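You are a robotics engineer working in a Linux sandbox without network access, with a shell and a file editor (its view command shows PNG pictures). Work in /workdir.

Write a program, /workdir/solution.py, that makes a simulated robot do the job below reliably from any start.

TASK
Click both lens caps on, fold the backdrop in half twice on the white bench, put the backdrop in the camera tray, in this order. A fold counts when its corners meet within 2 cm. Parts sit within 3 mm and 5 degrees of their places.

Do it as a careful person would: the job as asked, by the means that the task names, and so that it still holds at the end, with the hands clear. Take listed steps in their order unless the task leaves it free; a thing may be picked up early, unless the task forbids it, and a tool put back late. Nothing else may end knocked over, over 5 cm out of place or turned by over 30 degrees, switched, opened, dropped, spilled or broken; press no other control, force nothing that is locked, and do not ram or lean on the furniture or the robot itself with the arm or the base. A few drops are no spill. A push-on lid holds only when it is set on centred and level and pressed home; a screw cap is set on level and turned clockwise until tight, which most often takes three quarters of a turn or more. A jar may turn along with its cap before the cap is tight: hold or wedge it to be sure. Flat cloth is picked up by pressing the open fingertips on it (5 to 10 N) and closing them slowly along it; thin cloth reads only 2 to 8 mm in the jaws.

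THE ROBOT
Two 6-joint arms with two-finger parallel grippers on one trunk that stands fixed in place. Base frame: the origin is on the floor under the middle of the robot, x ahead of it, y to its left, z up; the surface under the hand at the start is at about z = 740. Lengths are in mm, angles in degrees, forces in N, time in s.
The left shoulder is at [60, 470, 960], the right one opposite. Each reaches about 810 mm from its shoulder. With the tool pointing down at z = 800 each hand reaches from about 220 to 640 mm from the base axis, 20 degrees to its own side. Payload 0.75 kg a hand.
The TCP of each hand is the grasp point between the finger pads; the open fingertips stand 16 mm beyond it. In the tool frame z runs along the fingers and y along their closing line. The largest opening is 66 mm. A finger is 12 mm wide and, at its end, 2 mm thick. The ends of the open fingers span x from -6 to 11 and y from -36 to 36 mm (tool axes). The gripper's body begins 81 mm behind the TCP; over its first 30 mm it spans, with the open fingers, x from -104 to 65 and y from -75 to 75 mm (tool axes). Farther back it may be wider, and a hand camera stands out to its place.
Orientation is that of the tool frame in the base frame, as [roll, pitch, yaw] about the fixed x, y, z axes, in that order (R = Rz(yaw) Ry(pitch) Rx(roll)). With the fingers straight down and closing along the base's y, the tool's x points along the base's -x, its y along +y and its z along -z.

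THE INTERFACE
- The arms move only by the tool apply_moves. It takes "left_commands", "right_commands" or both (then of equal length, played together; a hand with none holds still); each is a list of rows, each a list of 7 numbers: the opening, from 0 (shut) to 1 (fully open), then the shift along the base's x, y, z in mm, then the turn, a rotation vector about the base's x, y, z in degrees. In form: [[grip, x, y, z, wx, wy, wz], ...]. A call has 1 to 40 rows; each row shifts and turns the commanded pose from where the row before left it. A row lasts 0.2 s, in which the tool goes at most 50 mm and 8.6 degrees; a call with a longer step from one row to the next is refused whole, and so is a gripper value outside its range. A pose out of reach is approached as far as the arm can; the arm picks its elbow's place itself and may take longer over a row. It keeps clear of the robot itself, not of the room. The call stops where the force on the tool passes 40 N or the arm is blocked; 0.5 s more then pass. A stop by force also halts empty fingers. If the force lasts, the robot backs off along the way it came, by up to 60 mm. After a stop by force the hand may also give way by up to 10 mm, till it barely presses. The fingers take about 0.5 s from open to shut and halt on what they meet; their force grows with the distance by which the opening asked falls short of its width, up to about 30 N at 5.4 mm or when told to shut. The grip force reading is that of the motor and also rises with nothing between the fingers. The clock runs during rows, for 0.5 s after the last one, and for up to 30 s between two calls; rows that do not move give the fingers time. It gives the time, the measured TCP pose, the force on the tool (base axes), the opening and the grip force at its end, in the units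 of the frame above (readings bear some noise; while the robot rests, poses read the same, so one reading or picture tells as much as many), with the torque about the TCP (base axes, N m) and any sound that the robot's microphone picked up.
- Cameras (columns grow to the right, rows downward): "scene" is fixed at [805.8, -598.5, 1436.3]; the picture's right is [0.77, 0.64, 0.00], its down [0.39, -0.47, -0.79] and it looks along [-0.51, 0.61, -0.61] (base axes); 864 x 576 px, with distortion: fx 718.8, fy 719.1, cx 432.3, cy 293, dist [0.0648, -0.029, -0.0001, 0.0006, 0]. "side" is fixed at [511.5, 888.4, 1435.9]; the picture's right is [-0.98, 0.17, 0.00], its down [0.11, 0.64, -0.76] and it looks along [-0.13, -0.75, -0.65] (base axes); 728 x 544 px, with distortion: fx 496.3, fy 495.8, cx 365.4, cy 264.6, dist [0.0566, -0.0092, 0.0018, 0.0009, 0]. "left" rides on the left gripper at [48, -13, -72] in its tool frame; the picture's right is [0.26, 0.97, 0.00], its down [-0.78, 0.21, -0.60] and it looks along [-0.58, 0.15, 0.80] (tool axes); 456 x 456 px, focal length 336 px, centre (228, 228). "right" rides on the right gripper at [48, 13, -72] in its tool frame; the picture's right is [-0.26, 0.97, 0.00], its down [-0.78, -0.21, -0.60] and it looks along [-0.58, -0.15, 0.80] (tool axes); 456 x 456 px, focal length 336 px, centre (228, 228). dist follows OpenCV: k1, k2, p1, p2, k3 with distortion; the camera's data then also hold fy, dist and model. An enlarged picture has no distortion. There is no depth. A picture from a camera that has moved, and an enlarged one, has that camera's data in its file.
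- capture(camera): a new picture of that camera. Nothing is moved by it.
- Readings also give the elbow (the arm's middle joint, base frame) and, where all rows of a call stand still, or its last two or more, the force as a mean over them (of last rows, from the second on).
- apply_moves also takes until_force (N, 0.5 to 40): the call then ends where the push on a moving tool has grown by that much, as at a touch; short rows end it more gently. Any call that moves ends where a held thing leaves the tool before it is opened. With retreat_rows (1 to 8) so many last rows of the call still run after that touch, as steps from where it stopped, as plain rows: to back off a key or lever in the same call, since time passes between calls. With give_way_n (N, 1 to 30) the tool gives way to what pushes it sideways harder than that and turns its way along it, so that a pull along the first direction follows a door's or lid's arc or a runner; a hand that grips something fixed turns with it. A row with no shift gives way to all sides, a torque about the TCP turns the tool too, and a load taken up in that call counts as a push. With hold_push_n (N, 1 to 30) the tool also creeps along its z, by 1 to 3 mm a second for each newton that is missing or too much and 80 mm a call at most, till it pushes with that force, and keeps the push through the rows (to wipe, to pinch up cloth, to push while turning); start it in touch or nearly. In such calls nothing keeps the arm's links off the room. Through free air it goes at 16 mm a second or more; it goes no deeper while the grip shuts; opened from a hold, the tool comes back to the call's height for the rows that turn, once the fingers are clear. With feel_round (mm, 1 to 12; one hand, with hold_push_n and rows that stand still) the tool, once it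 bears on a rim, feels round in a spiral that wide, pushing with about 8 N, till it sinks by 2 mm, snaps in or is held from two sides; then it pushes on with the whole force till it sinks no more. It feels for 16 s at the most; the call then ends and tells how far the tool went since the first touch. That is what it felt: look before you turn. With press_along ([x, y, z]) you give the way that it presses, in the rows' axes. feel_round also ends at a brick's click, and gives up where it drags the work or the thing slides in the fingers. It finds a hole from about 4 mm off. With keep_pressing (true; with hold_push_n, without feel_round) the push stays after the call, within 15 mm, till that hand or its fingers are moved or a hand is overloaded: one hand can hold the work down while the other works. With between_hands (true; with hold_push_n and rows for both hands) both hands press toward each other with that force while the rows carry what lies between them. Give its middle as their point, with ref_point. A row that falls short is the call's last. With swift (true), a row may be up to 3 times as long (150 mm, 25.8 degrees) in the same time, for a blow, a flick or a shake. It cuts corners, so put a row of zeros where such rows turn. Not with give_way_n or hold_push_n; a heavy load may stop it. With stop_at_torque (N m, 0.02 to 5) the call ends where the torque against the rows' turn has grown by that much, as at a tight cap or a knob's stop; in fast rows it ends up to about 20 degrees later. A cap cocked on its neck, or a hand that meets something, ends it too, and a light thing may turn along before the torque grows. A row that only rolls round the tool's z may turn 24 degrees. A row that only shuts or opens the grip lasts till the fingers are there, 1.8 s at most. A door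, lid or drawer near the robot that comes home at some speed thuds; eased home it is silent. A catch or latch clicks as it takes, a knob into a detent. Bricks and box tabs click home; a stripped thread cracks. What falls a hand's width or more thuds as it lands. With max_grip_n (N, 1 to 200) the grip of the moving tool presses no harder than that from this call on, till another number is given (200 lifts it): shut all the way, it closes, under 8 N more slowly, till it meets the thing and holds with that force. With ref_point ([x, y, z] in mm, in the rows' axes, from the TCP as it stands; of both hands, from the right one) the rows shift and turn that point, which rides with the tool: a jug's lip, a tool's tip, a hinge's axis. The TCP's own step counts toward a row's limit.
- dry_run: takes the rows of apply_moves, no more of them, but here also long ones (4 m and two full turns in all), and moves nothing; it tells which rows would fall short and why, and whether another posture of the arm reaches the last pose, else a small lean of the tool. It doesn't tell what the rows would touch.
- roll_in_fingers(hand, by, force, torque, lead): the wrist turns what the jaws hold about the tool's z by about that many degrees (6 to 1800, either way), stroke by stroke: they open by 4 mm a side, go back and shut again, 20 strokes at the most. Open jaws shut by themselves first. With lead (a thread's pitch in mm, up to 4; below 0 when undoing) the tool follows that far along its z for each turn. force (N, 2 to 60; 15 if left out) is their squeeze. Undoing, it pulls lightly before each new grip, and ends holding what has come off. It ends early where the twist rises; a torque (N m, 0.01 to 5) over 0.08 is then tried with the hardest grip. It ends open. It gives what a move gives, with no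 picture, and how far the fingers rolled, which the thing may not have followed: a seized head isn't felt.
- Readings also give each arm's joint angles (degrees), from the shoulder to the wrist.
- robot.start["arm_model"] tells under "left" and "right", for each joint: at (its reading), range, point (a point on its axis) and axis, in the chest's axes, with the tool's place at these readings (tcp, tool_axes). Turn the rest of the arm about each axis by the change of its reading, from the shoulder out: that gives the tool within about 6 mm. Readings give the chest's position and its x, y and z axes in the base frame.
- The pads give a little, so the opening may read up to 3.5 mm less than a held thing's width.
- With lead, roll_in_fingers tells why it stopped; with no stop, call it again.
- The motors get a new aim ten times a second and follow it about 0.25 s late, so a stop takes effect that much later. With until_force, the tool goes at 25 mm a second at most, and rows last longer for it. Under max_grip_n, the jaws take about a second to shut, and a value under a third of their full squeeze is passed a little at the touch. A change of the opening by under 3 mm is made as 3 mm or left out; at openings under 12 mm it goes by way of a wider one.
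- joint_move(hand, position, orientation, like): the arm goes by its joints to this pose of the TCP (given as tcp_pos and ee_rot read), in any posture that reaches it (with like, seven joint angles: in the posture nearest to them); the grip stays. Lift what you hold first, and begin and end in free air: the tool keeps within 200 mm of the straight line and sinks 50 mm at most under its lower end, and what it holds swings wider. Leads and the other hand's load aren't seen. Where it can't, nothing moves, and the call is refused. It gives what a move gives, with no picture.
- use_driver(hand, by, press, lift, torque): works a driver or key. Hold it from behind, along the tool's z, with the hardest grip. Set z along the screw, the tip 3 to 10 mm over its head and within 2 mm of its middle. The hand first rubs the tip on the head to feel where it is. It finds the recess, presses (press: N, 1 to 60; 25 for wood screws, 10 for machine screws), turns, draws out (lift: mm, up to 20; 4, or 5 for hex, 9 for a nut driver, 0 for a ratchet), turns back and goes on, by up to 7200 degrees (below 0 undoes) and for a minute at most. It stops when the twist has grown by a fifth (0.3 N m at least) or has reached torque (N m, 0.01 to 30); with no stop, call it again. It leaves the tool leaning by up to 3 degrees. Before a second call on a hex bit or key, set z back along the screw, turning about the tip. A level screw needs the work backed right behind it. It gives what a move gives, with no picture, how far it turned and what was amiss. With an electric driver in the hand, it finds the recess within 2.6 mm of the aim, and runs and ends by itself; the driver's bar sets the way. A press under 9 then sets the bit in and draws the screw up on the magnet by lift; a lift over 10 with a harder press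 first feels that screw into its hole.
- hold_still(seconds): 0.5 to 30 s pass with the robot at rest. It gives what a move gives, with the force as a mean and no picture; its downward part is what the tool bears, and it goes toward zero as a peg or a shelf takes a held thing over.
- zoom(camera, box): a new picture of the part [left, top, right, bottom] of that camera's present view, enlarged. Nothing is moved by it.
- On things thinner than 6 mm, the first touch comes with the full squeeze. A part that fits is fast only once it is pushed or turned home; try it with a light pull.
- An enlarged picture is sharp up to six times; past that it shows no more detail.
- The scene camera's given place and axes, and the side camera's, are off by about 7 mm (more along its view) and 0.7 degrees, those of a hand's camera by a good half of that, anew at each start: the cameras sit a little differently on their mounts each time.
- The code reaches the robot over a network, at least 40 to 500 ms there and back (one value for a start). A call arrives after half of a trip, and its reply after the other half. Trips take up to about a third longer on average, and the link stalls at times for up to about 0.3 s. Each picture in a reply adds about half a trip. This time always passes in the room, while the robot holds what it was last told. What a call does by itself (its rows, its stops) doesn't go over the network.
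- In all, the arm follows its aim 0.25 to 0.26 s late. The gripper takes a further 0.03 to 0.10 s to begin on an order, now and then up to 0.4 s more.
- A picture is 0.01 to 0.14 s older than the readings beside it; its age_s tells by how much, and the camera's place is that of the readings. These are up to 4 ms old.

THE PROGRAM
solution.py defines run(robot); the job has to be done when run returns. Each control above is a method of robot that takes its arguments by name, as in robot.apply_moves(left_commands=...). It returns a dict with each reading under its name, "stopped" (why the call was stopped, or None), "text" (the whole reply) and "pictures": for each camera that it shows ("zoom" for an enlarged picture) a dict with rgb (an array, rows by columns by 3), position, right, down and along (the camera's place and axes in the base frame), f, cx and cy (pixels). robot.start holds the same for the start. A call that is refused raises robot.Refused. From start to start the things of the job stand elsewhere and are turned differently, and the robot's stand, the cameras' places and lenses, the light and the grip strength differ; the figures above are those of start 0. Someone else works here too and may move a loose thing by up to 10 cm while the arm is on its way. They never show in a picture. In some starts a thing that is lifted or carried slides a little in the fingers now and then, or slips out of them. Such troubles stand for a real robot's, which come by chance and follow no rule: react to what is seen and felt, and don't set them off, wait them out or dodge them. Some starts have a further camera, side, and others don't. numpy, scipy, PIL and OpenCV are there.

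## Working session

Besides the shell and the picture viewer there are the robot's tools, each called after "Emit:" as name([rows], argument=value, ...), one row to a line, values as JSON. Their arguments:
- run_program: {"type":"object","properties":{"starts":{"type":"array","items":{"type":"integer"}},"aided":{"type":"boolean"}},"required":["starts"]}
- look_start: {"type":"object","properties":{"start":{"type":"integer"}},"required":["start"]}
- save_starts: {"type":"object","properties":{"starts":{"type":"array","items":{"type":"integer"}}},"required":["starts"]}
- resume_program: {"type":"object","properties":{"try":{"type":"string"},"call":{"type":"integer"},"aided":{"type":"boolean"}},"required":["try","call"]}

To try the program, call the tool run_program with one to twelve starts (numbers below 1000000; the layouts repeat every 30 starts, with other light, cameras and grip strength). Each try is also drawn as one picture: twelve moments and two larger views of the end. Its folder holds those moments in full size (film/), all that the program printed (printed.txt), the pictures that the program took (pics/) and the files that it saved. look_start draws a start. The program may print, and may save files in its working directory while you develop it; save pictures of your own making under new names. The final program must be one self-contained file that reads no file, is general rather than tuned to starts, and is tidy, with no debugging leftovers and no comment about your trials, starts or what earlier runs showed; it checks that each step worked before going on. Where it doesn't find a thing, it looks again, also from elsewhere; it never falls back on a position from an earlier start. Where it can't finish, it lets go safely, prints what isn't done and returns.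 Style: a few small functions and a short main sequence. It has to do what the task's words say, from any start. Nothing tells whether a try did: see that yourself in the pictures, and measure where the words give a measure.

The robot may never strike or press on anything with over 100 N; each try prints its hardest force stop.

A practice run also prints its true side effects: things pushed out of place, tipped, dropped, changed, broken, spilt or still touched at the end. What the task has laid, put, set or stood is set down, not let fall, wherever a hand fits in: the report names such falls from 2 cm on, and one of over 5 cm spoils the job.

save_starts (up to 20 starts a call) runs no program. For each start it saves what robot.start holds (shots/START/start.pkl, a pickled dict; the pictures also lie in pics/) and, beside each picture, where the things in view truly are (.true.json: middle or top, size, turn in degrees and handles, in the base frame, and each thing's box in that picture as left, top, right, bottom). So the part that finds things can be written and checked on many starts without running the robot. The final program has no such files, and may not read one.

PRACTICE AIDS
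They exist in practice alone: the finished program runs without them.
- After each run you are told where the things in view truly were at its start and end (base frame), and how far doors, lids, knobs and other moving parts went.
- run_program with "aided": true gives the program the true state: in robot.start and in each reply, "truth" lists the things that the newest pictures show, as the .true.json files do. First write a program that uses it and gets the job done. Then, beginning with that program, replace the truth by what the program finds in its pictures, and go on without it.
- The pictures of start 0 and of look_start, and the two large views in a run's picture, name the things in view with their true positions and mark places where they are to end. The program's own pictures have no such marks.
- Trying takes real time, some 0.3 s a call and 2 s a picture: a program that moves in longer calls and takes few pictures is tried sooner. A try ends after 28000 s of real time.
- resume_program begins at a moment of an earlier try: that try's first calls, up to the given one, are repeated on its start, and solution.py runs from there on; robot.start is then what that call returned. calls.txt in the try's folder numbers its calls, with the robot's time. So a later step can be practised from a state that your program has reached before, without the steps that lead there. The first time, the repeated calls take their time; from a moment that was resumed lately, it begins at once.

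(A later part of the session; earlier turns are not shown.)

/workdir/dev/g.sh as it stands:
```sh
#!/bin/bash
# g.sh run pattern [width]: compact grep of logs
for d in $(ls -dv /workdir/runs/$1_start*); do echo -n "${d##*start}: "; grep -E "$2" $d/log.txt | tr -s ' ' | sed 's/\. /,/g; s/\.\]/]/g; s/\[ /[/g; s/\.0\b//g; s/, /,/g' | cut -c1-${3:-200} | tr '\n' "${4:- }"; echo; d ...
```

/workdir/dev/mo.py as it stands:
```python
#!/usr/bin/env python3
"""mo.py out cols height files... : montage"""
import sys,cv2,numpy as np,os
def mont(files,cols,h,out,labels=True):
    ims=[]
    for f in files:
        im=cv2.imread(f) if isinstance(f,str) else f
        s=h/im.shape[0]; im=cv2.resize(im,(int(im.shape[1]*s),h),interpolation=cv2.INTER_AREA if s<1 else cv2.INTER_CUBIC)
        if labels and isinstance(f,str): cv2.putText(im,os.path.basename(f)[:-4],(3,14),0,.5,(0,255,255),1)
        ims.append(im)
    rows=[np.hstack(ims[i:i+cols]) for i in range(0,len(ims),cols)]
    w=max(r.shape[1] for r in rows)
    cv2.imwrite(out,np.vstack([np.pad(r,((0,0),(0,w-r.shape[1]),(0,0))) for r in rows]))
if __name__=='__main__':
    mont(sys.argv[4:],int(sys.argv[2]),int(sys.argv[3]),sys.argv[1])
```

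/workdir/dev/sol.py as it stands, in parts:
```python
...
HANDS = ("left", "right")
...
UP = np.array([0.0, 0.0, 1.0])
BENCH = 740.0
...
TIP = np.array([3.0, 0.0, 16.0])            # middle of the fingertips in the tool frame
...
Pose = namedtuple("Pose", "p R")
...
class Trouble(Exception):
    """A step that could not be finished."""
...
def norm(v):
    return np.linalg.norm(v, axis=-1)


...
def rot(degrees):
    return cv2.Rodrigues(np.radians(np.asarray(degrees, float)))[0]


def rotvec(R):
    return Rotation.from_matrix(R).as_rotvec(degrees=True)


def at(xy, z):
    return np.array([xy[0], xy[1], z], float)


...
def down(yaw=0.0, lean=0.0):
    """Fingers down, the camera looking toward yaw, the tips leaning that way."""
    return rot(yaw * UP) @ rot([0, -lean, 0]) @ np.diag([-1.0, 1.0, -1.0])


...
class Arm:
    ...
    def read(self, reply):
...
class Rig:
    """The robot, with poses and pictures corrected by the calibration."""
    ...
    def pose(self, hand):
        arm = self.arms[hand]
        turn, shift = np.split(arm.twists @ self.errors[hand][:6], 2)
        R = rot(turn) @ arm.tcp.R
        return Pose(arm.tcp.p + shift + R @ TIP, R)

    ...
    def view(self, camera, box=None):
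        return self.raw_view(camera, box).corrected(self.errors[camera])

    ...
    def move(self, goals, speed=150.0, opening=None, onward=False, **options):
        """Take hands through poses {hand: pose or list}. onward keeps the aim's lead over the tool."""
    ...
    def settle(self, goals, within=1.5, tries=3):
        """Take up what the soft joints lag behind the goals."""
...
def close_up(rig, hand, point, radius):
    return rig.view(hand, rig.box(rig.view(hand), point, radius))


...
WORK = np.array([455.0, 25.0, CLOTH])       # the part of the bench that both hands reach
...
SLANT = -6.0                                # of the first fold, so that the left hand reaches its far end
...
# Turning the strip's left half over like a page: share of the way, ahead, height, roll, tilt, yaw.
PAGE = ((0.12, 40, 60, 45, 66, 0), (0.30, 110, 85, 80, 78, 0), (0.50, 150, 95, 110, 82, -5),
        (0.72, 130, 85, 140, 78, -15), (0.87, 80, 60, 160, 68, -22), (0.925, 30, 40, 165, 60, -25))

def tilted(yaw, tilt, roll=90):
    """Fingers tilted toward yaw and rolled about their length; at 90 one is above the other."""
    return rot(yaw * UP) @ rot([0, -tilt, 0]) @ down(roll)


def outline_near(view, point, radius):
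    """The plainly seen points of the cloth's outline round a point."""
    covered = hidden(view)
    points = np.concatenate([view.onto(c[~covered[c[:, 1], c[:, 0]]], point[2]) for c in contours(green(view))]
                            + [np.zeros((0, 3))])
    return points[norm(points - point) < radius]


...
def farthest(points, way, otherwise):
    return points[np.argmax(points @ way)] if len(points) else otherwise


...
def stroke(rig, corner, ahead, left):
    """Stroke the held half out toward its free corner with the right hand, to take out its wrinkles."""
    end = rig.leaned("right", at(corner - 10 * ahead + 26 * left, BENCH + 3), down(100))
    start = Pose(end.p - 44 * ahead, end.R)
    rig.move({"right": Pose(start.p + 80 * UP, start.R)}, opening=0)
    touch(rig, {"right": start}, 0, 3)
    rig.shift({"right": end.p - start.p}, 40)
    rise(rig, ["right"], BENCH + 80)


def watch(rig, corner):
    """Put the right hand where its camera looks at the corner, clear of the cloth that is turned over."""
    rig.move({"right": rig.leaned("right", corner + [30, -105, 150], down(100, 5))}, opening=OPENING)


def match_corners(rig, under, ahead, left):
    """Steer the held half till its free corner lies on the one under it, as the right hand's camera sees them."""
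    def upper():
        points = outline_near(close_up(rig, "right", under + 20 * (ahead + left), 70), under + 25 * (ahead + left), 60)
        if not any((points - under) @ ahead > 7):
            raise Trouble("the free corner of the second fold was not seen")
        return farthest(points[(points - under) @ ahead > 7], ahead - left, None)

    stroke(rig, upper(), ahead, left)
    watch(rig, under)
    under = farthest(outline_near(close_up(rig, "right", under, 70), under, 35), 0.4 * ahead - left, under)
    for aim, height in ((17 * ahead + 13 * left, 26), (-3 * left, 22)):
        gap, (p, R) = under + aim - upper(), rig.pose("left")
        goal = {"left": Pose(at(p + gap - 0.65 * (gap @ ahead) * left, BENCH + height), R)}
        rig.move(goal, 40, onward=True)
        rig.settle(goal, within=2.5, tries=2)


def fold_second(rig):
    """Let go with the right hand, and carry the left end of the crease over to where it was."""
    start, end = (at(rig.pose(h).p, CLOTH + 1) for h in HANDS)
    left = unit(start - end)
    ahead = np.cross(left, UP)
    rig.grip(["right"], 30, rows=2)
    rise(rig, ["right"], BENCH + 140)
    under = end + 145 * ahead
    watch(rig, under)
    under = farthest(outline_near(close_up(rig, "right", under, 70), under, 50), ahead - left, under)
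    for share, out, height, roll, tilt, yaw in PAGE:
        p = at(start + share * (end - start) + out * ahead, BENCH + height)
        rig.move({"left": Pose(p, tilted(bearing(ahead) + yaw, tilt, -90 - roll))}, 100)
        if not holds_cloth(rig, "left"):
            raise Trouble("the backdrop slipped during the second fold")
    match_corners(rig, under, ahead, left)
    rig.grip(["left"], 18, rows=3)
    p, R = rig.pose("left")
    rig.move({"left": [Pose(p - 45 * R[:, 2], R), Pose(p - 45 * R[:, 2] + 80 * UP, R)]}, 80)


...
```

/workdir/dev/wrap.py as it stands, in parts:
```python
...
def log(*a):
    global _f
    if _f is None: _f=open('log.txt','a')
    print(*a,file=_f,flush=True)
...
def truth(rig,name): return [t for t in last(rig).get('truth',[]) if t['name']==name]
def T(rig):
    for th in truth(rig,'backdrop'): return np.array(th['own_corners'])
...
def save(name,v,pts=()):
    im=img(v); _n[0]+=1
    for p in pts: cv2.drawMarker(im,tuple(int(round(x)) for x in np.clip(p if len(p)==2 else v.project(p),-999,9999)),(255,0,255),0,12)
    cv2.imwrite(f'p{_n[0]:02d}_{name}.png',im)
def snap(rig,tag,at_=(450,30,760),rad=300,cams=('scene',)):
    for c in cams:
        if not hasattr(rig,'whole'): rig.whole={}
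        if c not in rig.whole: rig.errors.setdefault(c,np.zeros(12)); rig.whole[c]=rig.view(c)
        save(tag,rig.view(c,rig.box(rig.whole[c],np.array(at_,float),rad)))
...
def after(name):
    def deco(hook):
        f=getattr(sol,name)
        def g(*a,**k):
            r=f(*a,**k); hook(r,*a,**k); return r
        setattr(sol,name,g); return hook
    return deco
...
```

View /workdir/runs/041_start12/film.png

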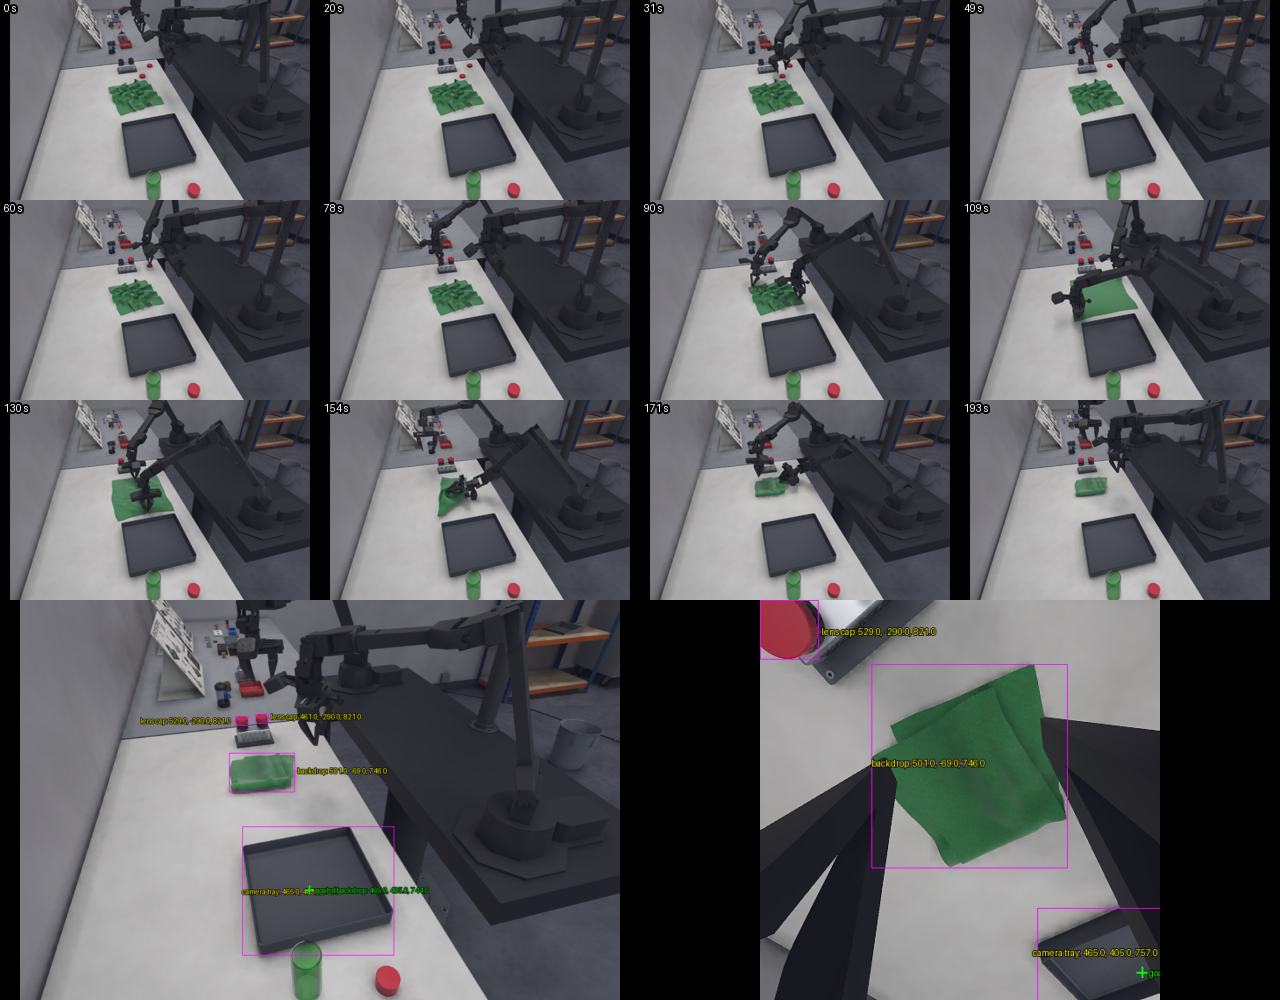

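```bash
cd /workdir; cat > dev/t.py <<'E'
from sol import *
np.set_printoptions(precision=0,suppress=True)
box=np.array([[x,y,z] for x in(-104,65) for y in(-75,75) for z in(-81,-111)],float)-TIP
turn=rot(SLANT*UP); ahead=turn[:,0]
start=WORK+[-20,6,1]+turn@[0,189,0]; end=WORK+[-20,6,1]+turn@[0,-189,0]
P=[Pose(at(start,765),turn@rot([0,-55,0])@down(-90))]+[Pose(at(start+s*(end-start)+o*ahead,BENCH+h),tilted(SLANT+y,t,-90-r)) for s,o,h,r,t,y in PAGE]
for i,(a,b) in enumerate(zip(P,P[1:])):
    for u in (0,.33,.66):
        p=a.p+u*(b.p-a.p); R=rot(u*rotvec(b.R@a.R.T))@a.R
        B=p+box@R.T; k=B[:,2].argmin(); m=np.array([[-104,0,-81]])-TIP; c=np.array([[65,0,-81]])-TIP
        print(i,u,p,'low',B[k],'maxy',B[B[:,1].argmax()],'back',(p+m@R.T)[0],'camside',(p+c@R.T)[0],'wrist',p-216*R[:,2])
E
cd dev; python3 t.py; cd ..; grep -E "EVENT.*force" runs/041_start8/log.txt; dev/g.sh 041 'shut .*w[0-9]' 200 | sed -E 's/[0-9.]+ shut ([lr]) p[^w]*w/\1/g'; grep -h "force on the tool" runs/03[4-9]*/log.txt runs/040*/log.txt | cut -c1-100
```

```text
0 0 [455. 219. 765.] low [322. 125. 759.] maxy [315. 296. 776.] back [365. 121. 821.] camside [382. 289. 821.] wrist [279. 237. 889.]
0 0.33 [466. 203. 777.] low [324. 131. 741.] maxy [336. 294. 795.] back [360. 108. 803.] camside [397. 269. 841.] wrist [283. 218. 889.]
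0 0.66 [478. 186. 788.] low [333. 144. 728.] maxy [358. 288. 817.] back [359. 104. 785.] camside [411. 246. 861.] wrist [287. 203. 888.]
1 0 [490. 170. 800.] low [347. 162. 722.] maxy [381. 279. 843.] back [363. 107. 770.] camside [424. 221. 880.] wrist [294. 190. 888.]
1 0.33 [510. 145. 808.] low [375. 161. 719.] maxy [404. 252. 862.] back [384.  98. 757.] camside [440. 185. 890.] wrist [308. 163. 882.]
1 0.66 [531. 120. 816.] low [406. 162. 721.] maxy [426. 223. 880.] back [407.  92. 748.] camside [456. 150. 899.] wrist [324. 139. 876.]
2 0 [552.  95. 825.] low [439. 162. 729.] maxy [448. 191. 898.] back [434.  88. 742.] camside [472. 114. 905.] wrist [342. 117. 870.]
2 0.33 [563.  68. 828.] low [459. 157. 740.] maxy [429. 161. 746.] back [449.  83. 741.] camside [479.  79. 907.] wrist [352.  96. 867.]
2 0.66 [573.  42. 832.] low [452.   5. 730.] maxy [450. 155. 760.] back [465.  78. 743.] camside [487.  45. 907.] wrist [363.  76. 866.]
3 0 [584.  15. 835.] low [466.   4. 724.] maxy [471. 146. 779.] back [483.  72. 749.] camside [494.  11. 906.] wrist [374.  56. 865.]
3 0.33 [575. -11. 832.] low [460.   6. 718.] maxy [475. 137. 796.] back [482.  68. 755.] camside [482. -19. 900.] wrist [368.  42. 865.]
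3 0.66 [565. -38. 828.] low [456.   9. 717.] maxy [479. 122. 817.] back [482.  61. 764.] camside [470. -49. 892.] wrist [363.  27. 866.]
4 0 [556. -65. 825.] low [455.  10. 722.] maxy [484. 102. 840.] back [483.  50. 778.] camside [458. -79. 884.] wrist [358.  10. 870.]
4 0.33 [537. -82. 817.] low [442.  12. 725.] maxy [478.  86. 853.] back [473.  43. 785.] camside [439. -96. 875.] wrist [346.   2. 873.]
4 0.66 [519. -99. 808.] low [431.  13. 730.] maxy [472.  67. 866.] back [464.  34. 793.] camside [ 420. -112.  866.] wrist [335.  -9. 876.]
5 0 [ 500. -116.  800.] low [420.  11. 737.] maxy [466.  44. 879.] back [456.  21. 802.] camside [ 400. -129.  856.] wrist [323. -22. 881.]
5 0.33 [ 483. -122.  793.] low [405.  11. 738.] maxy [456.  36. 880.] back [443.  17. 803.] camside [ 384. -134.  852.] wrist [311. -26. 883.]
5 0.66 [ 466. -127.  787.] low [391.  10. 740.] maxy [446.  28. 882.] back [430.  12. 804.] camside [ 368. -139.  847.] wrist [299. -31. 886.]
EVENT call 125 t 151.7 stopped in row 5 (left hand): the force on the tool passed its limit at 40 N (the readings are from after the stop); the commanded pose is now the measured one stopped in row 5 (left hand): the force on the tool passed its limit at 40 N (the readings are from after the stop); the commanded
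0:  l2.3  r2.5  l8.5 
1:  l2.2  r2.2  l8 
3:  l7.6  r7.8  l8.8 
5:  l2.2  r2.4  l8.1 
6:  l2.5  r2.5  l7.6 
8:  l7  r2.6  l8 
9:  l2.3  r6.6  l7.6 
11:  l5.9  r2.3  l8.2 
12:  l8  r6.5 
14:  l6.8  r7.2  l6.4 
15:  l8  r6  l3.2 
16:  l2.2  r7.8  l7.8 
EVENT call 98 t 128.4 stopped in row 10 (left hand): the force on the tool passed its limit at 40 N 
 128.4 slid      l p[ 415.1 -102.7  763.5] lag[0. 0. 0.] F[ 1.2 -4.4  0.4] w43.5 stopped in row 10 (
```

```bash
cd /workdir; dev/g.sh 040 'carry|shut' 200 | sed -E 's/[0-9.]+ (shut|carry) ([lr]) p[^w]*w/\2/g'; grep -E "carry" runs/040_start7/log.txt | tr -s ' ' | cut -c1-100; python3 dev/mo.py m.png 4 330 runs/041_start8/p*_end.png runs/041_start8/p*_tray.png runs/041_start8/film/11*
```

```text
2:  l2.4  r6.2  l3.2  l3.5  l3.2  l3.2  l3.2  l3.2  l3.2  l3.2  l3.2 
4:  l2.5  r2.5  l3.5  l3.2  l3.2  l3  l3  l3  l3  l3  l3.2 
7:  l2.5  r2.6  l8.6  l8.5  l8.5  l8.5  l8.5  l8.5  l8.5  l8.5 
10:  l7.2  r7.2  l8.8  l8.7  l8.7  l8.7  l8.7  l8.7  l8.7  l8.7 
13:  l2.2  r2.2  l3.4  l3.2  l2.9  l2.9  l2.9  l2.9  l2.9  l2.9  l2.9 
17:  l2.3  r7.2  l8.4  l8  l8  l7.6  l7.6  l7.6  l7.6  l7.6 
18:  l6.5  r2.3  l3.1  l3.1  l3.1  l3.1  l3.1  l3.1  l3.1  l3.1 
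20:  l2.4  r2.4  l8.1  l8.1  l8.1  l8.1  l8.1  l8.1  l8.1  l8.1 
32:  l6.9  r7.3  l7.3  l6.3  l6.1  l6.1  l6.1  l6.1  l6.1  l6.1 
37:  l6.7  r7.3  l3.1  l3.1  l3.1  l3.1  l3.1  l3.1  l3.1  l3.1  l3.1 
40:  l2.5  r2.5  l3.2  l3.2  l3.2  l3.2  l3.2  l3.2  l3.2  l3.2 
43:  l2.2  r2.2  l4.2  l4.2  l4.2  l4.2  l4.2  l4.2  l4.2  l4.2  l4.2 
 177.4 carry l p[476.6 104.5 762. ] lag[ -9.7 4. -25.2] F[ 7.2 -4.1 -8.1] w8.5
 180.2 carry l p[461.2 213.6 784.4] lag[ -7. 1.5 -19.4] F[ 6.9 -3.2 -6.9] w8.5
 182.3 carry l p[459.5 282.8 790.1] lag[ -7.5 0.4 -17. ] F[ 8.2 -2.7 -7.4] w8.5
 184.2 carry l p[461.2 342.1 790.2] lag[ -6.1 -0.3 -11.9] F[ 5.6 -0.8 -3.2] w8.5
 186.1 carry l p[461.4 391.5 787.8] lag[-5.2 -0.7 -2.3] F[-7.1 -2.3 2.9] w8.5
 187.7 carry l p[458.5 429.7 777.5] lag[-6.8 -2.1 -1.8] F[-6.9 -2.3 3.3] w8.5
 189.2 carry l p[458.4 460. 766.2] lag[-6.5 -1.8 -1.2] F[-6.5 -2.6 3.7] w8.5
```

View /workdir/m.png

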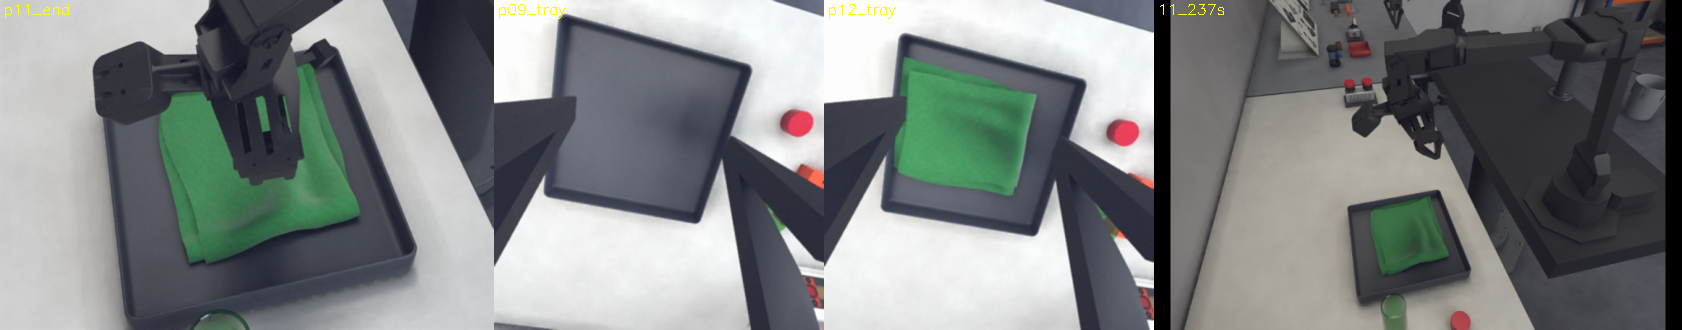

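```bash
cd /workdir
python3 - <<'E'
s=open('dev/sol.py').read()
i=s.index('def match_corners'); j=s.index('def fold_second')
s=s[:i]+'''def overhang(rig, under, axes, least):
    """How far the layers reach ahead of and to the left of the corner under them, leaving out what lies behind least."""
    middle = under + axes @ [20, 20, 0]
    ahead, left, _ = ((outline_near(close_up(rig, "right", middle, 70), middle, 65) - under) @ axes).T
    if not any(ahead > least):
        raise Trouble("the free corner of the second fold was not seen")
    end = left[ahead > least].min()
    return np.array([ahead[left < end + 22].max(), end, 0])


def match_corners(rig, under, axes):
    """Steer the held half till its free corner lies on the one under it, as the right hand's camera sees them."""
    ahead, left, _ = axes.T
    stroke(rig, under + axes @ overhang(rig, under, axes, 7), ahead, left)
    watch(rig, under)
    under = farthest(outline_near(close_up(rig, "right", under, 70), under, 35), 0.4 * ahead - left, under)
    for aim, least in (([18, -4, 0], 5), ([5, -6, 0], -15)):
        for _ in range(3):
            gap = np.minimum(aim - overhang(rig, under, axes, least), 0)
            if norm(gap) < 3:
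                break
            p, R = rig.pose("left")
            goal = {"left": Pose(at(p + axes @ gap - 0.65 * gap[0] * left, BENCH + 24), R)}
            rig.move(goal, 40, onward=True)
            rig.settle(goal, within=3, tries=1)


'''+s[j:]
s=s.replace("match_corners(rig, under, ahead, left)","match_corners(rig, under, np.c_[ahead, left, UP])")
s=s.replace("corner - 10 * ahead + 26 * left","corner - 11 * ahead + 32 * left")
s=s.replace('''PAGE = ((0.12, 40, 60, 45, 66, 0), (0.30, 110, 85, 80, 78, 0), (0.50, 150, 95, 110, 82, -5),
        (0.72, 130, 85, 140, 78, -15),''','''PAGE = ((0.12, 40, 62, 45, 62, 0), (0.30, 110, 89, 80, 71, 0), (0.50, 150, 98, 110, 75, -5),
        (0.72, 130, 86, 140, 75, -15),''')
open('dev/sol.py','w').write(s)
w=open('dev/wrap.py').read()
w+='''@after('overhang')
def _(r,rig,under,axes,least):
    c=T(rig); save('over',G['view'],[under,under+axes@r]); a=rig.arms['left']
    log('OVER',r[:2].round(),'' if c is None else ((c-c[2])@axes)[[0,3,1],:2].round().astype(int).tolist(),'hand',((rig.pose('left').p-under)@axes).round())
@after('fold_first')
def _(r,rig,*a):
    for h in HANDS: save('lay_'+h,rig.view(h))
    snap(rig,'lay',(520,20,745),260)
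_mv=Rig.move
def mv(rig,goals,*a,**k):
    r=_mv(rig,goals,*a,**k)
    if G.get('trace'): log('MV',rig.pose('left').p.round(),'F',rig.arms['left'].force,'tray',[t['centre'][:2] for t in truth(rig,'camera tray')])
    return r
Rig.move=mv
_di=sol.draw_into
def di(*a):
    G['trace']=True; _di(*a); G['trace']=False
sol.draw_into=di
'''
open('dev/wrap.py','w').write(w)
E
dev/g.sh 041 '^REP stroked' 60
```

```text
0: REP stroked 34 [[17,13],[-1,3],[1,-3],[21,24]] at [561,-168, 
1: REP stroked 38 [[21,18],[-1,2],[1,-2],[26,26]] at [560,-177, 
3: REP stroked 46 [[30,24],[0,3],[0,-3],[32,31]] at [549,-181,7 
5: REP stroked 46 [[24,28],[1,3],[-1,-3],[26,34]] at [558,-186, 
6: REP stroked 41 [[27,17],[0,3],[0,-3],[31,24]] at [558,-172,7 
8: REP stroked 30 [[17,8],[1,4],[-1,-4],[22,15]] at [560,-168,7 
9: REP stroked 36 [[14,12],[-1,3],[1,-3],[23,25]] at [564,-179, 
11: REP stroked 45 [[27,22],[-1,2],[1,-2],[32,30]] at [555,-176, 
12: REP stroked 56 [[46,16],[-4,14],[4,-14],[47,23]] at [541,-18 
14: REP stroked 39 [[22,17],[-1,2],[1,-2],[28,26]] at [558,-177, 
15: REP stroked 37 [[13,11],[1,6],[-1,-6],[20,24]] at [561,-181, 
16: REP stroked 44 [[21,17],[1,5],[-1,-5],[28,29]] at [556,-170, 
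```

Emit:
run_program(starts=[19,21,22,23,24,25,26,27,28,29,9,12], aided=true)

```text
start 19: the program ran to its end; ended at 222 s after 192 calls; force stops 0; side effects: none; picture: runs/042_start19/film.png
truly, at the start (base frame, mm): lens cap middle [465.0, -185.0, 747.0], turned -74.0 degrees; lens cap middle [373.0, -308.0, 747.0], turned -118.0 degrees; backdrop middle [495.0, 29.0, 751.0], its own corners [[350.0, 154.0, 741.0], [403.0, -125.0, 741.0], [639.0, -96.0, 741.0], [592.0, 188.0, 741.0]], 53% lying open; white bench top [595.0, 470.0, 740.0], turned -90.0 degrees; backdrop tray top [465.0, 405.0, 744.0], turned -90.0 degrees; camera tray middle [465.0, 405.0, 757.0], turned -90.0 degrees
truly, at the end (base frame, mm): lens cap middle [529.0, -290.0, 821.0], turned -25.0 degrees; lens cap middle [461.0, -290.0, 821.0], turned -118.0 degrees; backdrop middle [451.0, 401.0, 749.0], its own corners [[521.0, 304.0, 749.0], [530.0, 308.0, 745.0], [529.0, 303.0, 747.0], [525.0, 307.0, 748.0]], 26% lying open; white bench top [595.0, 470.0, 740.0], turned -90.0 degrees; backdrop tray top [465.0, 407.0, 744.0], turned -90.0 degrees; camera tray middle [465.0, 407.0, 757.0], turned -90.0 degrees; stack tube middle [525.0, 610.0, 790.0], turned -90.0 degrees; test slug middle [395.0, 640.0, 752.0], turned -90.0 degrees; test slug middle [375.0, 720.0, 752.0], turned -90.0 degrees; tube bridge middle [515.0, 710.0, 763.0], turned -95.0 degrees; filter bowl middle [575.0, -630.0, 790.0], turned -90.0 degrees

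start 21: the program ran to its end; ended at 234 s after 189 calls; force stops 0; side effects: none; picture: runs/042_start21/film.png
truly, at the start (base frame, mm): lens cap middle [489.0, -148.0, 747.0], turned -97.0 degrees; lens cap middle [358.0, -327.0, 747.0], turned -76.0 degrees; backdrop middle [495.0, 29.0, 751.0], its own corners [[350.0, 154.0, 741.0], [403.0, -125.0, 741.0], [639.0, -96.0, 741.0], [592.0, 188.0, 741.0]], 53% lying open; white bench top [595.0, 470.0, 740.0], turned -90.0 degrees; backdrop tray top [465.0, 405.0, 744.0], turned -90.0 degrees; camera tray middle [465.0, 405.0, 757.0], turned -90.0 degrees
truly, at the end (base frame, mm): lens cap middle [529.0, -290.0, 821.0], turned -33.0 degrees; lens cap middle [461.0, -290.0, 821.0], turned -76.0 degrees; backdrop middle [453.0, 395.0, 749.0], its own corners [[528.0, 300.0, 749.0], [527.0, 299.0, 745.0], [527.0, 296.0, 747.0], [530.0, 301.0, 748.0]], 28% lying open; white bench top [595.0, 470.0, 740.0], turned -90.0 degrees; backdrop tray top [465.0, 417.0, 744.0], turned -90.0 degrees; camera tray middle [465.0, 417.0, 757.0], turned -90.0 degrees; stack tube middle [525.0, 610.0, 790.0], turned -90.0 degrees; test slug middle [395.0, 640.0, 752.0], turned -90.0 degrees; test slug middle [375.0, 720.0, 752.0], turned -90.0 degrees; tube bridge middle [515.0, 710.0, 763.0], turned -95.0 degrees; filter bowl middle [575.0, -630.0, 790.0], turned -90.0 degrees

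start 22: the program ran to its end; ended at 254 s after 192 calls; force stops 0; side effects: none; picture: runs/042_start22/film.png
truly, at the start (base frame, mm): lens cap middle [366.0, -177.0, 747.0], turned -69.0 degrees; lens cap middle [370.0, -307.0, 747.0], turned -67.0 degrees; backdrop middle [495.0, 29.0, 751.0], its own corners [[350.0, 154.0, 741.0], [403.0, -125.0, 741.0], [639.0, -96.0, 741.0], [592.0, 188.0, 741.0]], 53% lying open; white bench top [595.0, 470.0, 740.0], turned -90.0 degrees; backdrop tray top [465.0, 405.0, 744.0], turned -90.0 degrees; camera tray middle [465.0, 405.0, 757.0], turned -90.0 degrees
truly, at the end (base frame, mm): lens cap middle [529.0, -290.0, 821.0], turned -69.0 degrees; lens cap middle [461.0, -290.0, 821.0], turned -67.0 degrees; backdrop middle [455.0, 399.0, 749.0], its own corners [[522.0, 296.0, 749.0], [526.0, 303.0, 745.0], [526.0, 301.0, 747.0], [526.0, 298.0, 748.0]], 27% lying open; white bench top [595.0, 470.0, 740.0], turned -90.0 degrees; backdrop tray top [465.0, 410.0, 744.0], turned -90.0 degrees; camera tray middle [465.0, 410.0, 757.0], turned -90.0 degrees; stack tube middle [525.0, 610.0, 790.0], turned -90.0 degrees; test slug middle [395.0, 640.0, 752.0], turned -90.0 degrees; test slug middle [375.0, 720.0, 752.0], turned -90.0 degrees; tube bridge middle [515.0, 710.0, 763.0], turned -95.0 degrees; filter bowl middle [575.0, -630.0, 790.0], turned -90.0 degrees

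start 23: the program ran to its end; ended at 222 s after 192 calls; force stops 0; side effects: none; picture: runs/042_start23/film.png
truly, at the start (base frame, mm): lens cap middle [377.0, -188.0, 747.0], turned -100.0 degrees; lens cap middle [295.0, -289.0, 747.0], turned -64.0 degrees; backdrop middle [495.0, 29.0, 751.0], its own corners [[350.0, 154.0, 741.0], [403.0, -125.0, 741.0], [639.0, -96.0, 741.0], [592.0, 188.0, 741.0]], 53% lying open; white bench top [595.0, 470.0, 740.0], turned -90.0 degrees; backdrop tray top [465.0, 405.0, 744.0], turned -90.0 degrees; camera tray middle [465.0, 405.0, 757.0], turned -90.0 degrees
truly, at the end (base frame, mm): lens cap middle [461.0, -290.0, 821.0], turned -100.0 degrees; lens cap middle [528.0, -292.0, 826.0], turned -61.0 degrees; backdrop middle [455.0, 398.0, 749.0], its own corners [[523.0, 299.0, 750.0], [530.0, 302.0, 745.0], [531.0, 300.0, 747.0], [525.0, 300.0, 749.0]], 26% lying open; white bench top [595.0, 470.0, 740.0], turned -90.0 degrees; backdrop tray top [465.0, 413.0, 744.0], turned -90.0 degrees; camera tray middle [465.0, 413.0, 757.0], turned -90.0 degrees; stack tube middle [525.0, 610.0, 790.0], turned -90.0 degrees; test slug middle [395.0, 640.0, 752.0], turned -90.0 degrees; test slug middle [375.0, 720.0, 752.0], turned -90.0 degrees; tube bridge middle [515.0, 710.0, 763.0], turned -95.0 degrees; filter bowl middle [575.0, -630.0, 790.0], turned -90.0 degrees

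start 24: the program ran to its end; ended at 107 s after 97 calls; force stops 0; side effects: none; picture: runs/042_start24/film.png
truly, at the start (base frame, mm): lens cap middle [410.0, -165.0, 747.0], turned -57.0 degrees; lens cap middle [333.0, -223.0, 747.0], turned -97.0 degrees; backdrop middle [495.0, 29.0, 751.0], its own corners [[350.0, 154.0, 741.0], [403.0, -125.0, 741.0], [639.0, -96.0, 741.0], [592.0, 188.0, 741.0]], 53% lying open; white bench top [595.0, 470.0, 740.0], turned -90.0 degrees; backdrop tray top [465.0, 405.0, 744.0], turned -90.0 degrees; camera tray middle [465.0, 405.0, 757.0], turned -90.0 degrees
truly, at the end (base frame, mm): lens cap middle [461.0, -290.0, 821.0], turned -118.0 degrees; lens cap middle [488.0, -285.0, 809.0], turned -86.0 degrees; backdrop middle [495.0, 29.0, 751.0], its own corners [[350.0, 154.0, 741.0], [403.0, -125.0, 741.0], [639.0, -96.0, 741.0], [592.0, 188.0, 741.0]], 53% lying open; white bench top [595.0, 470.0, 740.0], turned -90.0 degrees; backdrop tray top [465.0, 405.0, 744.0], turned -90.0 degrees; camera tray middle [465.0, 405.0, 757.0], turned -90.0 degrees; stack tube middle [525.0, 610.0, 790.0], turned -90.0 degrees; filter bowl middle [575.0, -630.0, 790.0], turned -90.0 degrees; test slug middle [395.0, 640.0, 752.0], turned -90.0 degrees

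start 25: the program ran to its end; ended at 277 s after 192 calls; force stops 0; side effects: none; picture: runs/042_start25/film.png
truly, at the start (base frame, mm): lens cap middle [425.0, -196.0, 747.0], turned -76.0 degrees; lens cap middle [329.0, -273.0, 747.0], turned -108.0 degrees; backdrop middle [495.0, 29.0, 751.0], its own corners [[350.0, 154.0, 741.0], [403.0, -125.0, 741.0], [639.0, -96.0, 741.0], [592.0, 188.0, 741.0]], 53% lying open; white bench top [595.0, 470.0, 740.0], turned -90.0 degrees; backdrop tray top [465.0, 405.0, 744.0], turned -90.0 degrees; camera tray middle [465.0, 405.0, 757.0], turned -90.0 degrees
truly, at the end (base frame, mm): lens cap middle [461.0, -290.0, 821.0], turned -47.0 degrees; lens cap middle [529.0, -290.0, 821.0], turned -108.0 degrees; backdrop middle [453.0, 395.0, 749.0], its own corners [[515.0, 292.0, 750.0], [524.0, 294.0, 746.0], [523.0, 293.0, 747.0], [519.0, 294.0, 749.0]], 27% lying open; white bench top [595.0, 470.0, 740.0], turned -90.0 degrees; backdrop tray top [465.0, 408.0, 744.0], turned -90.0 degrees; camera tray middle [465.0, 408.0, 757.0], turned -90.0 degrees; stack tube middle [525.0, 610.0, 790.0], turned -90.0 degrees; test slug middle [395.0, 640.0, 752.0], turned -90.0 degrees; test slug middle [375.0, 720.0, 752.0], turned -90.0 degrees; tube bridge middle [515.0, 710.0, 763.0], turned -95.0 degrees; filter bowl middle [575.0, -630.0, 790.0], turned -90.0 degrees

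start 26: the program ran to its end; ended at 301 s after 231 calls; force stops 0; side effects: none; picture: runs/042_start26/film.png
truly, at the start (base frame, mm): lens cap middle [374.0, -193.0, 747.0], turned -104.0 degrees; lens cap middle [318.0, -276.0, 747.0], turned -72.0 degrees; backdrop middle [495.0, 29.0, 751.0], its own corners [[350.0, 154.0, 741.0], [403.0, -125.0, 741.0], [639.0, -96.0, 741.0], [592.0, 188.0, 741.0]], 53% lying open; white bench top [595.0, 470.0, 740.0], turned -90.0 degrees; backdrop tray top [465.0, 405.0, 744.0], turned -90.0 degrees; camera tray middle [465.0, 405.0, 757.0], turned -90.0 degrees
truly, at the end (base frame, mm): lens cap middle [529.0, -290.0, 821.0], turned -100.0 degrees; lens cap middle [461.0, -290.0, 821.0], turned -76.0 degrees; backdrop middle [452.0, 395.0, 749.0], its own corners [[525.0, 298.0, 749.0], [527.0, 302.0, 745.0], [528.0, 299.0, 747.0], [528.0, 300.0, 748.0]], 27% lying open; white bench top [595.0, 470.0, 740.0], turned -90.0 degrees; backdrop tray top [465.0, 407.0, 744.0], turned -90.0 degrees; camera tray middle [465.0, 407.0, 757.0], turned -90.0 degrees; stack tube middle [525.0, 610.0, 790.0], turned -90.0 degrees; test slug middle [395.0, 640.0, 752.0], turned -90.0 degrees; test slug middle [375.0, 720.0, 752.0], turned -90.0 degrees; tube bridge middle [515.0, 710.0, 763.0], turned -95.0 degrees; filter bowl middle [575.0, -630.0, 790.0], turned -90.0 degrees

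start 27: the program ran to its end; ended at 231 s after 196 calls; force stops 0; side effects: none; picture: runs/042_start27/film.png
truly, at the start (base frame, mm): lens cap middle [375.0, -175.0, 747.0], turned -75.0 degrees; lens cap middle [371.0, -284.0, 747.0], turned -104.0 degrees; backdrop middle [495.0, 29.0, 751.0], its own corners [[350.0, 154.0, 741.0], [403.0, -125.0, 741.0], [639.0, -96.0, 741.0], [592.0, 188.0, 741.0]], 53% lying open; white bench top [595.0, 470.0, 740.0], turned -90.0 degrees; backdrop tray top [465.0, 405.0, 744.0], turned -90.0 degrees
truly, at the end (base frame, mm): lens cap middle [529.0, -290.0, 821.0], turned -85.0 degrees; lens cap middle [461.0, -290.0, 821.0], turned -103.0 degrees; backdrop middle [456.0, 399.0, 748.0], its own corners [[528.0, 297.0, 749.0], [526.0, 304.0, 745.0], [528.0, 304.0, 746.0], [531.0, 301.0, 748.0]], 27% lying open; white bench top [595.0, 470.0, 740.0], turned -90.0 degrees; backdrop tray top [464.0, 409.0, 744.0], turned -90.0 degrees; camera tray middle [464.0, 409.0, 757.0], turned -90.0 degrees; stack tube middle [525.0, 610.0, 790.0], turned -90.0 degrees; test slug middle [395.0, 640.0, 752.0], turned -90.0 degrees; tube bridge middle [515.0, 710.0, 763.0], turned -95.0 degrees; test slug middle [375.0, 720.0, 752.0], turned -90.0 degrees; filter bowl middle [575.0, -630.0, 790.0], turned -90.0 degrees

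start 28: the program ran to its end; ended at 313 s after 188 calls; force stops 0; side effects: none; picture: runs/042_start28/film.png
truly, at the start (base frame, mm): lens cap middle [503.0, -205.0, 747.0], turned -91.0 degrees; lens cap middle [356.0, -198.0, 747.0], turned -123.0 degrees; backdrop middle [495.0, 29.0, 751.0], its own corners [[350.0, 154.0, 741.0], [403.0, -125.0, 741.0], [639.0, -96.0, 741.0], [592.0, 188.0, 741.0]], 53% lying open; white bench top [595.0, 470.0, 740.0], turned -90.0 degrees; backdrop tray top [465.0, 405.0, 744.0], turned -90.0 degrees; camera tray middle [465.0, 405.0, 757.0], turned -90.0 degrees
truly, at the end (base frame, mm): lens cap middle [461.0, -290.0, 821.0], turned -12.0 degrees; lens cap middle [529.0, -290.0, 821.0], turned -123.0 degrees; backdrop middle [452.0, 395.0, 750.0], its own corners [[525.0, 301.0, 749.0], [527.0, 298.0, 746.0], [525.0, 295.0, 748.0], [528.0, 304.0, 748.0]], 27% lying open; white bench top [595.0, 470.0, 740.0], turned -90.0 degrees; backdrop tray top [465.0, 408.0, 744.0], turned -90.0 degrees; camera tray middle [465.0, 408.0, 757.0], turned -90.0 degrees; stack tube middle [525.0, 610.0, 790.0], turned -90.0 degrees; test slug middle [395.0, 640.0, 752.0], turned -90.0 degrees; tube bridge middle [515.0, 710.0, 763.0], turned -95.0 degrees; test slug middle [375.0, 720.0, 752.0], turned -90.0 degrees; filter bowl middle [575.0, -630.0, 790.0], turned -90.0 degrees

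start 29: the program ran to its end; ended at 278 s after 188 calls; force stops 0; side effects: none; picture: runs/042_start29/film.png
truly, at the start (base frame, mm): lens cap middle [498.0, -178.0, 747.0], turned -109.0 degrees; lens cap middle [300.0, -213.0, 747.0], turned -57.0 degrees; backdrop middle [495.0, 29.0, 751.0], its own corners [[350.0, 154.0, 741.0], [403.0, -125.0, 741.0], [639.0, -96.0, 741.0], [592.0, 188.0, 741.0]], 53% lying open; white bench top [595.0, 470.0, 740.0], turned -90.0 degrees; backdrop tray top [465.0, 405.0, 744.0], turned -90.0 degrees; camera tray middle [465.0, 405.0, 757.0], turned -90.0 degrees
truly, at the end (base frame, mm): lens cap middle [461.0, -290.0, 821.0], turned -59.0 degrees; lens cap middle [529.0, -290.0, 821.0], turned -57.0 degrees; backdrop middle [457.0, 396.0, 748.0], its own corners [[537.0, 304.0, 750.0], [535.0, 305.0, 745.0], [536.0, 304.0, 747.0], [537.0, 302.0, 749.0]], 27% lying open; white bench top [595.0, 470.0, 740.0], turned -90.0 degrees; backdrop tray top [464.0, 414.0, 744.0], turned -90.0 degrees; camera tray middle [464.0, 414.0, 757.0], turned -90.0 degrees; stack tube middle [525.0, 610.0, 790.0], turned -90.0 degrees; test slug middle [395.0, 640.0, 752.0], turned -90.0 degrees; tube bridge middle [515.0, 710.0, 763.0], turned -95.0 degrees; test slug middle [375.0, 720.0, 752.0], turned -90.0 degrees; filter bowl middle [575.0, -630.0, 790.0], turned -90.0 degrees

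start 9: the program ran to its end; ended at 335 s after 221 calls; force stops 0; side effects: none; picture: runs/042_start9/film.png
truly, at the start (base frame, mm): lens cap middle [403.0, -171.0, 747.0], turned -74.0 degrees; lens cap middle [357.0, -245.0, 747.0], turned -126.0 degrees; backdrop middle [495.0, 29.0, 751.0], its own corners [[350.0, 154.0, 741.0], [403.0, -125.0, 741.0], [639.0, -96.0, 741.0], [592.0, 188.0, 741.0]], 53% lying open; white bench top [595.0, 470.0, 740.0], turned -90.0 degrees; backdrop tray top [465.0, 405.0, 744.0], turned -90.0 degrees; camera tray middle [465.0, 405.0, 757.0], turned -90.0 degrees
truly, at the end (base frame, mm): lens cap middle [529.0, -290.0, 821.0], turned -124.0 degrees; lens cap middle [461.0, -290.0, 821.0], turned -126.0 degrees; backdrop middle [458.0, 396.0, 749.0], its own corners [[543.0, 314.0, 748.0], [532.0, 300.0, 747.0], [530.0, 290.0, 747.0], [549.0, 320.0, 745.0]], 28% lying open; white bench top [595.0, 470.0, 740.0], turned -90.0 degrees; backdrop tray top [465.0, 408.0, 744.0], turned -90.0 degrees; camera tray middle [465.0, 408.0, 757.0], turned -90.0 degrees; stack tube middle [525.0, 610.0, 790.0], turned -90.0 degrees; test slug middle [395.0, 640.0, 752.0], turned -90.0 degrees; tube bridge middle [515.0, 710.0, 763.0], turned -95.0 degrees; test slug middle [375.0, 720.0, 752.0], turned -90.0 degrees; filter bowl middle [575.0, -630.0, 790.0], turned -90.0 degrees

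start 12: the program ran to its end; ended at 242 s after 193 calls; force stops 0; side effects: none; picture: runs/042_start12/film.png
truly, at the start (base frame, mm): lens cap middle [409.0, -167.0, 747.0], turned -60.0 degrees; lens cap middle [326.0, -305.0, 747.0], turned -85.0 degrees; backdrop middle [495.0, 29.0, 751.0], its own corners [[350.0, 154.0, 741.0], [403.0, -125.0, 741.0], [639.0, -96.0, 741.0], [592.0, 188.0, 741.0]], 53% lying open; white bench top [595.0, 470.0, 740.0], turned -90.0 degrees; backdrop tray top [465.0, 405.0, 744.0], turned -90.0 degrees; camera tray middle [465.0, 405.0, 757.0], turned -90.0 degrees
truly, at the end (base frame, mm): lens cap middle [461.0, -290.0, 821.0], turned -8.0 degrees; lens cap middle [529.0, -290.0, 821.0], turned -79.0 degrees; backdrop middle [457.0, 395.0, 749.0], its own corners [[533.0, 303.0, 750.0], [535.0, 299.0, 745.0], [535.0, 297.0, 747.0], [533.0, 306.0, 749.0]], 27% lying open; white bench top [595.0, 470.0, 740.0], turned -90.0 degrees; backdrop tray top [465.0, 409.0, 744.0], turned -90.0 degrees; camera tray middle [465.0, 409.0, 757.0], turned -90.0 degrees; stack tube middle [525.0, 610.0, 790.0], turned -90.0 degrees; test slug middle [395.0, 640.0, 752.0], turned -90.0 degrees; test slug middle [375.0, 720.0, 752.0], turned -90.0 degrees; tube bridge middle [515.0, 710.0, 763.0], turned -95.0 degrees; filter bowl middle [575.0, -630.0, 790.0], turned -90.0 degrees
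```

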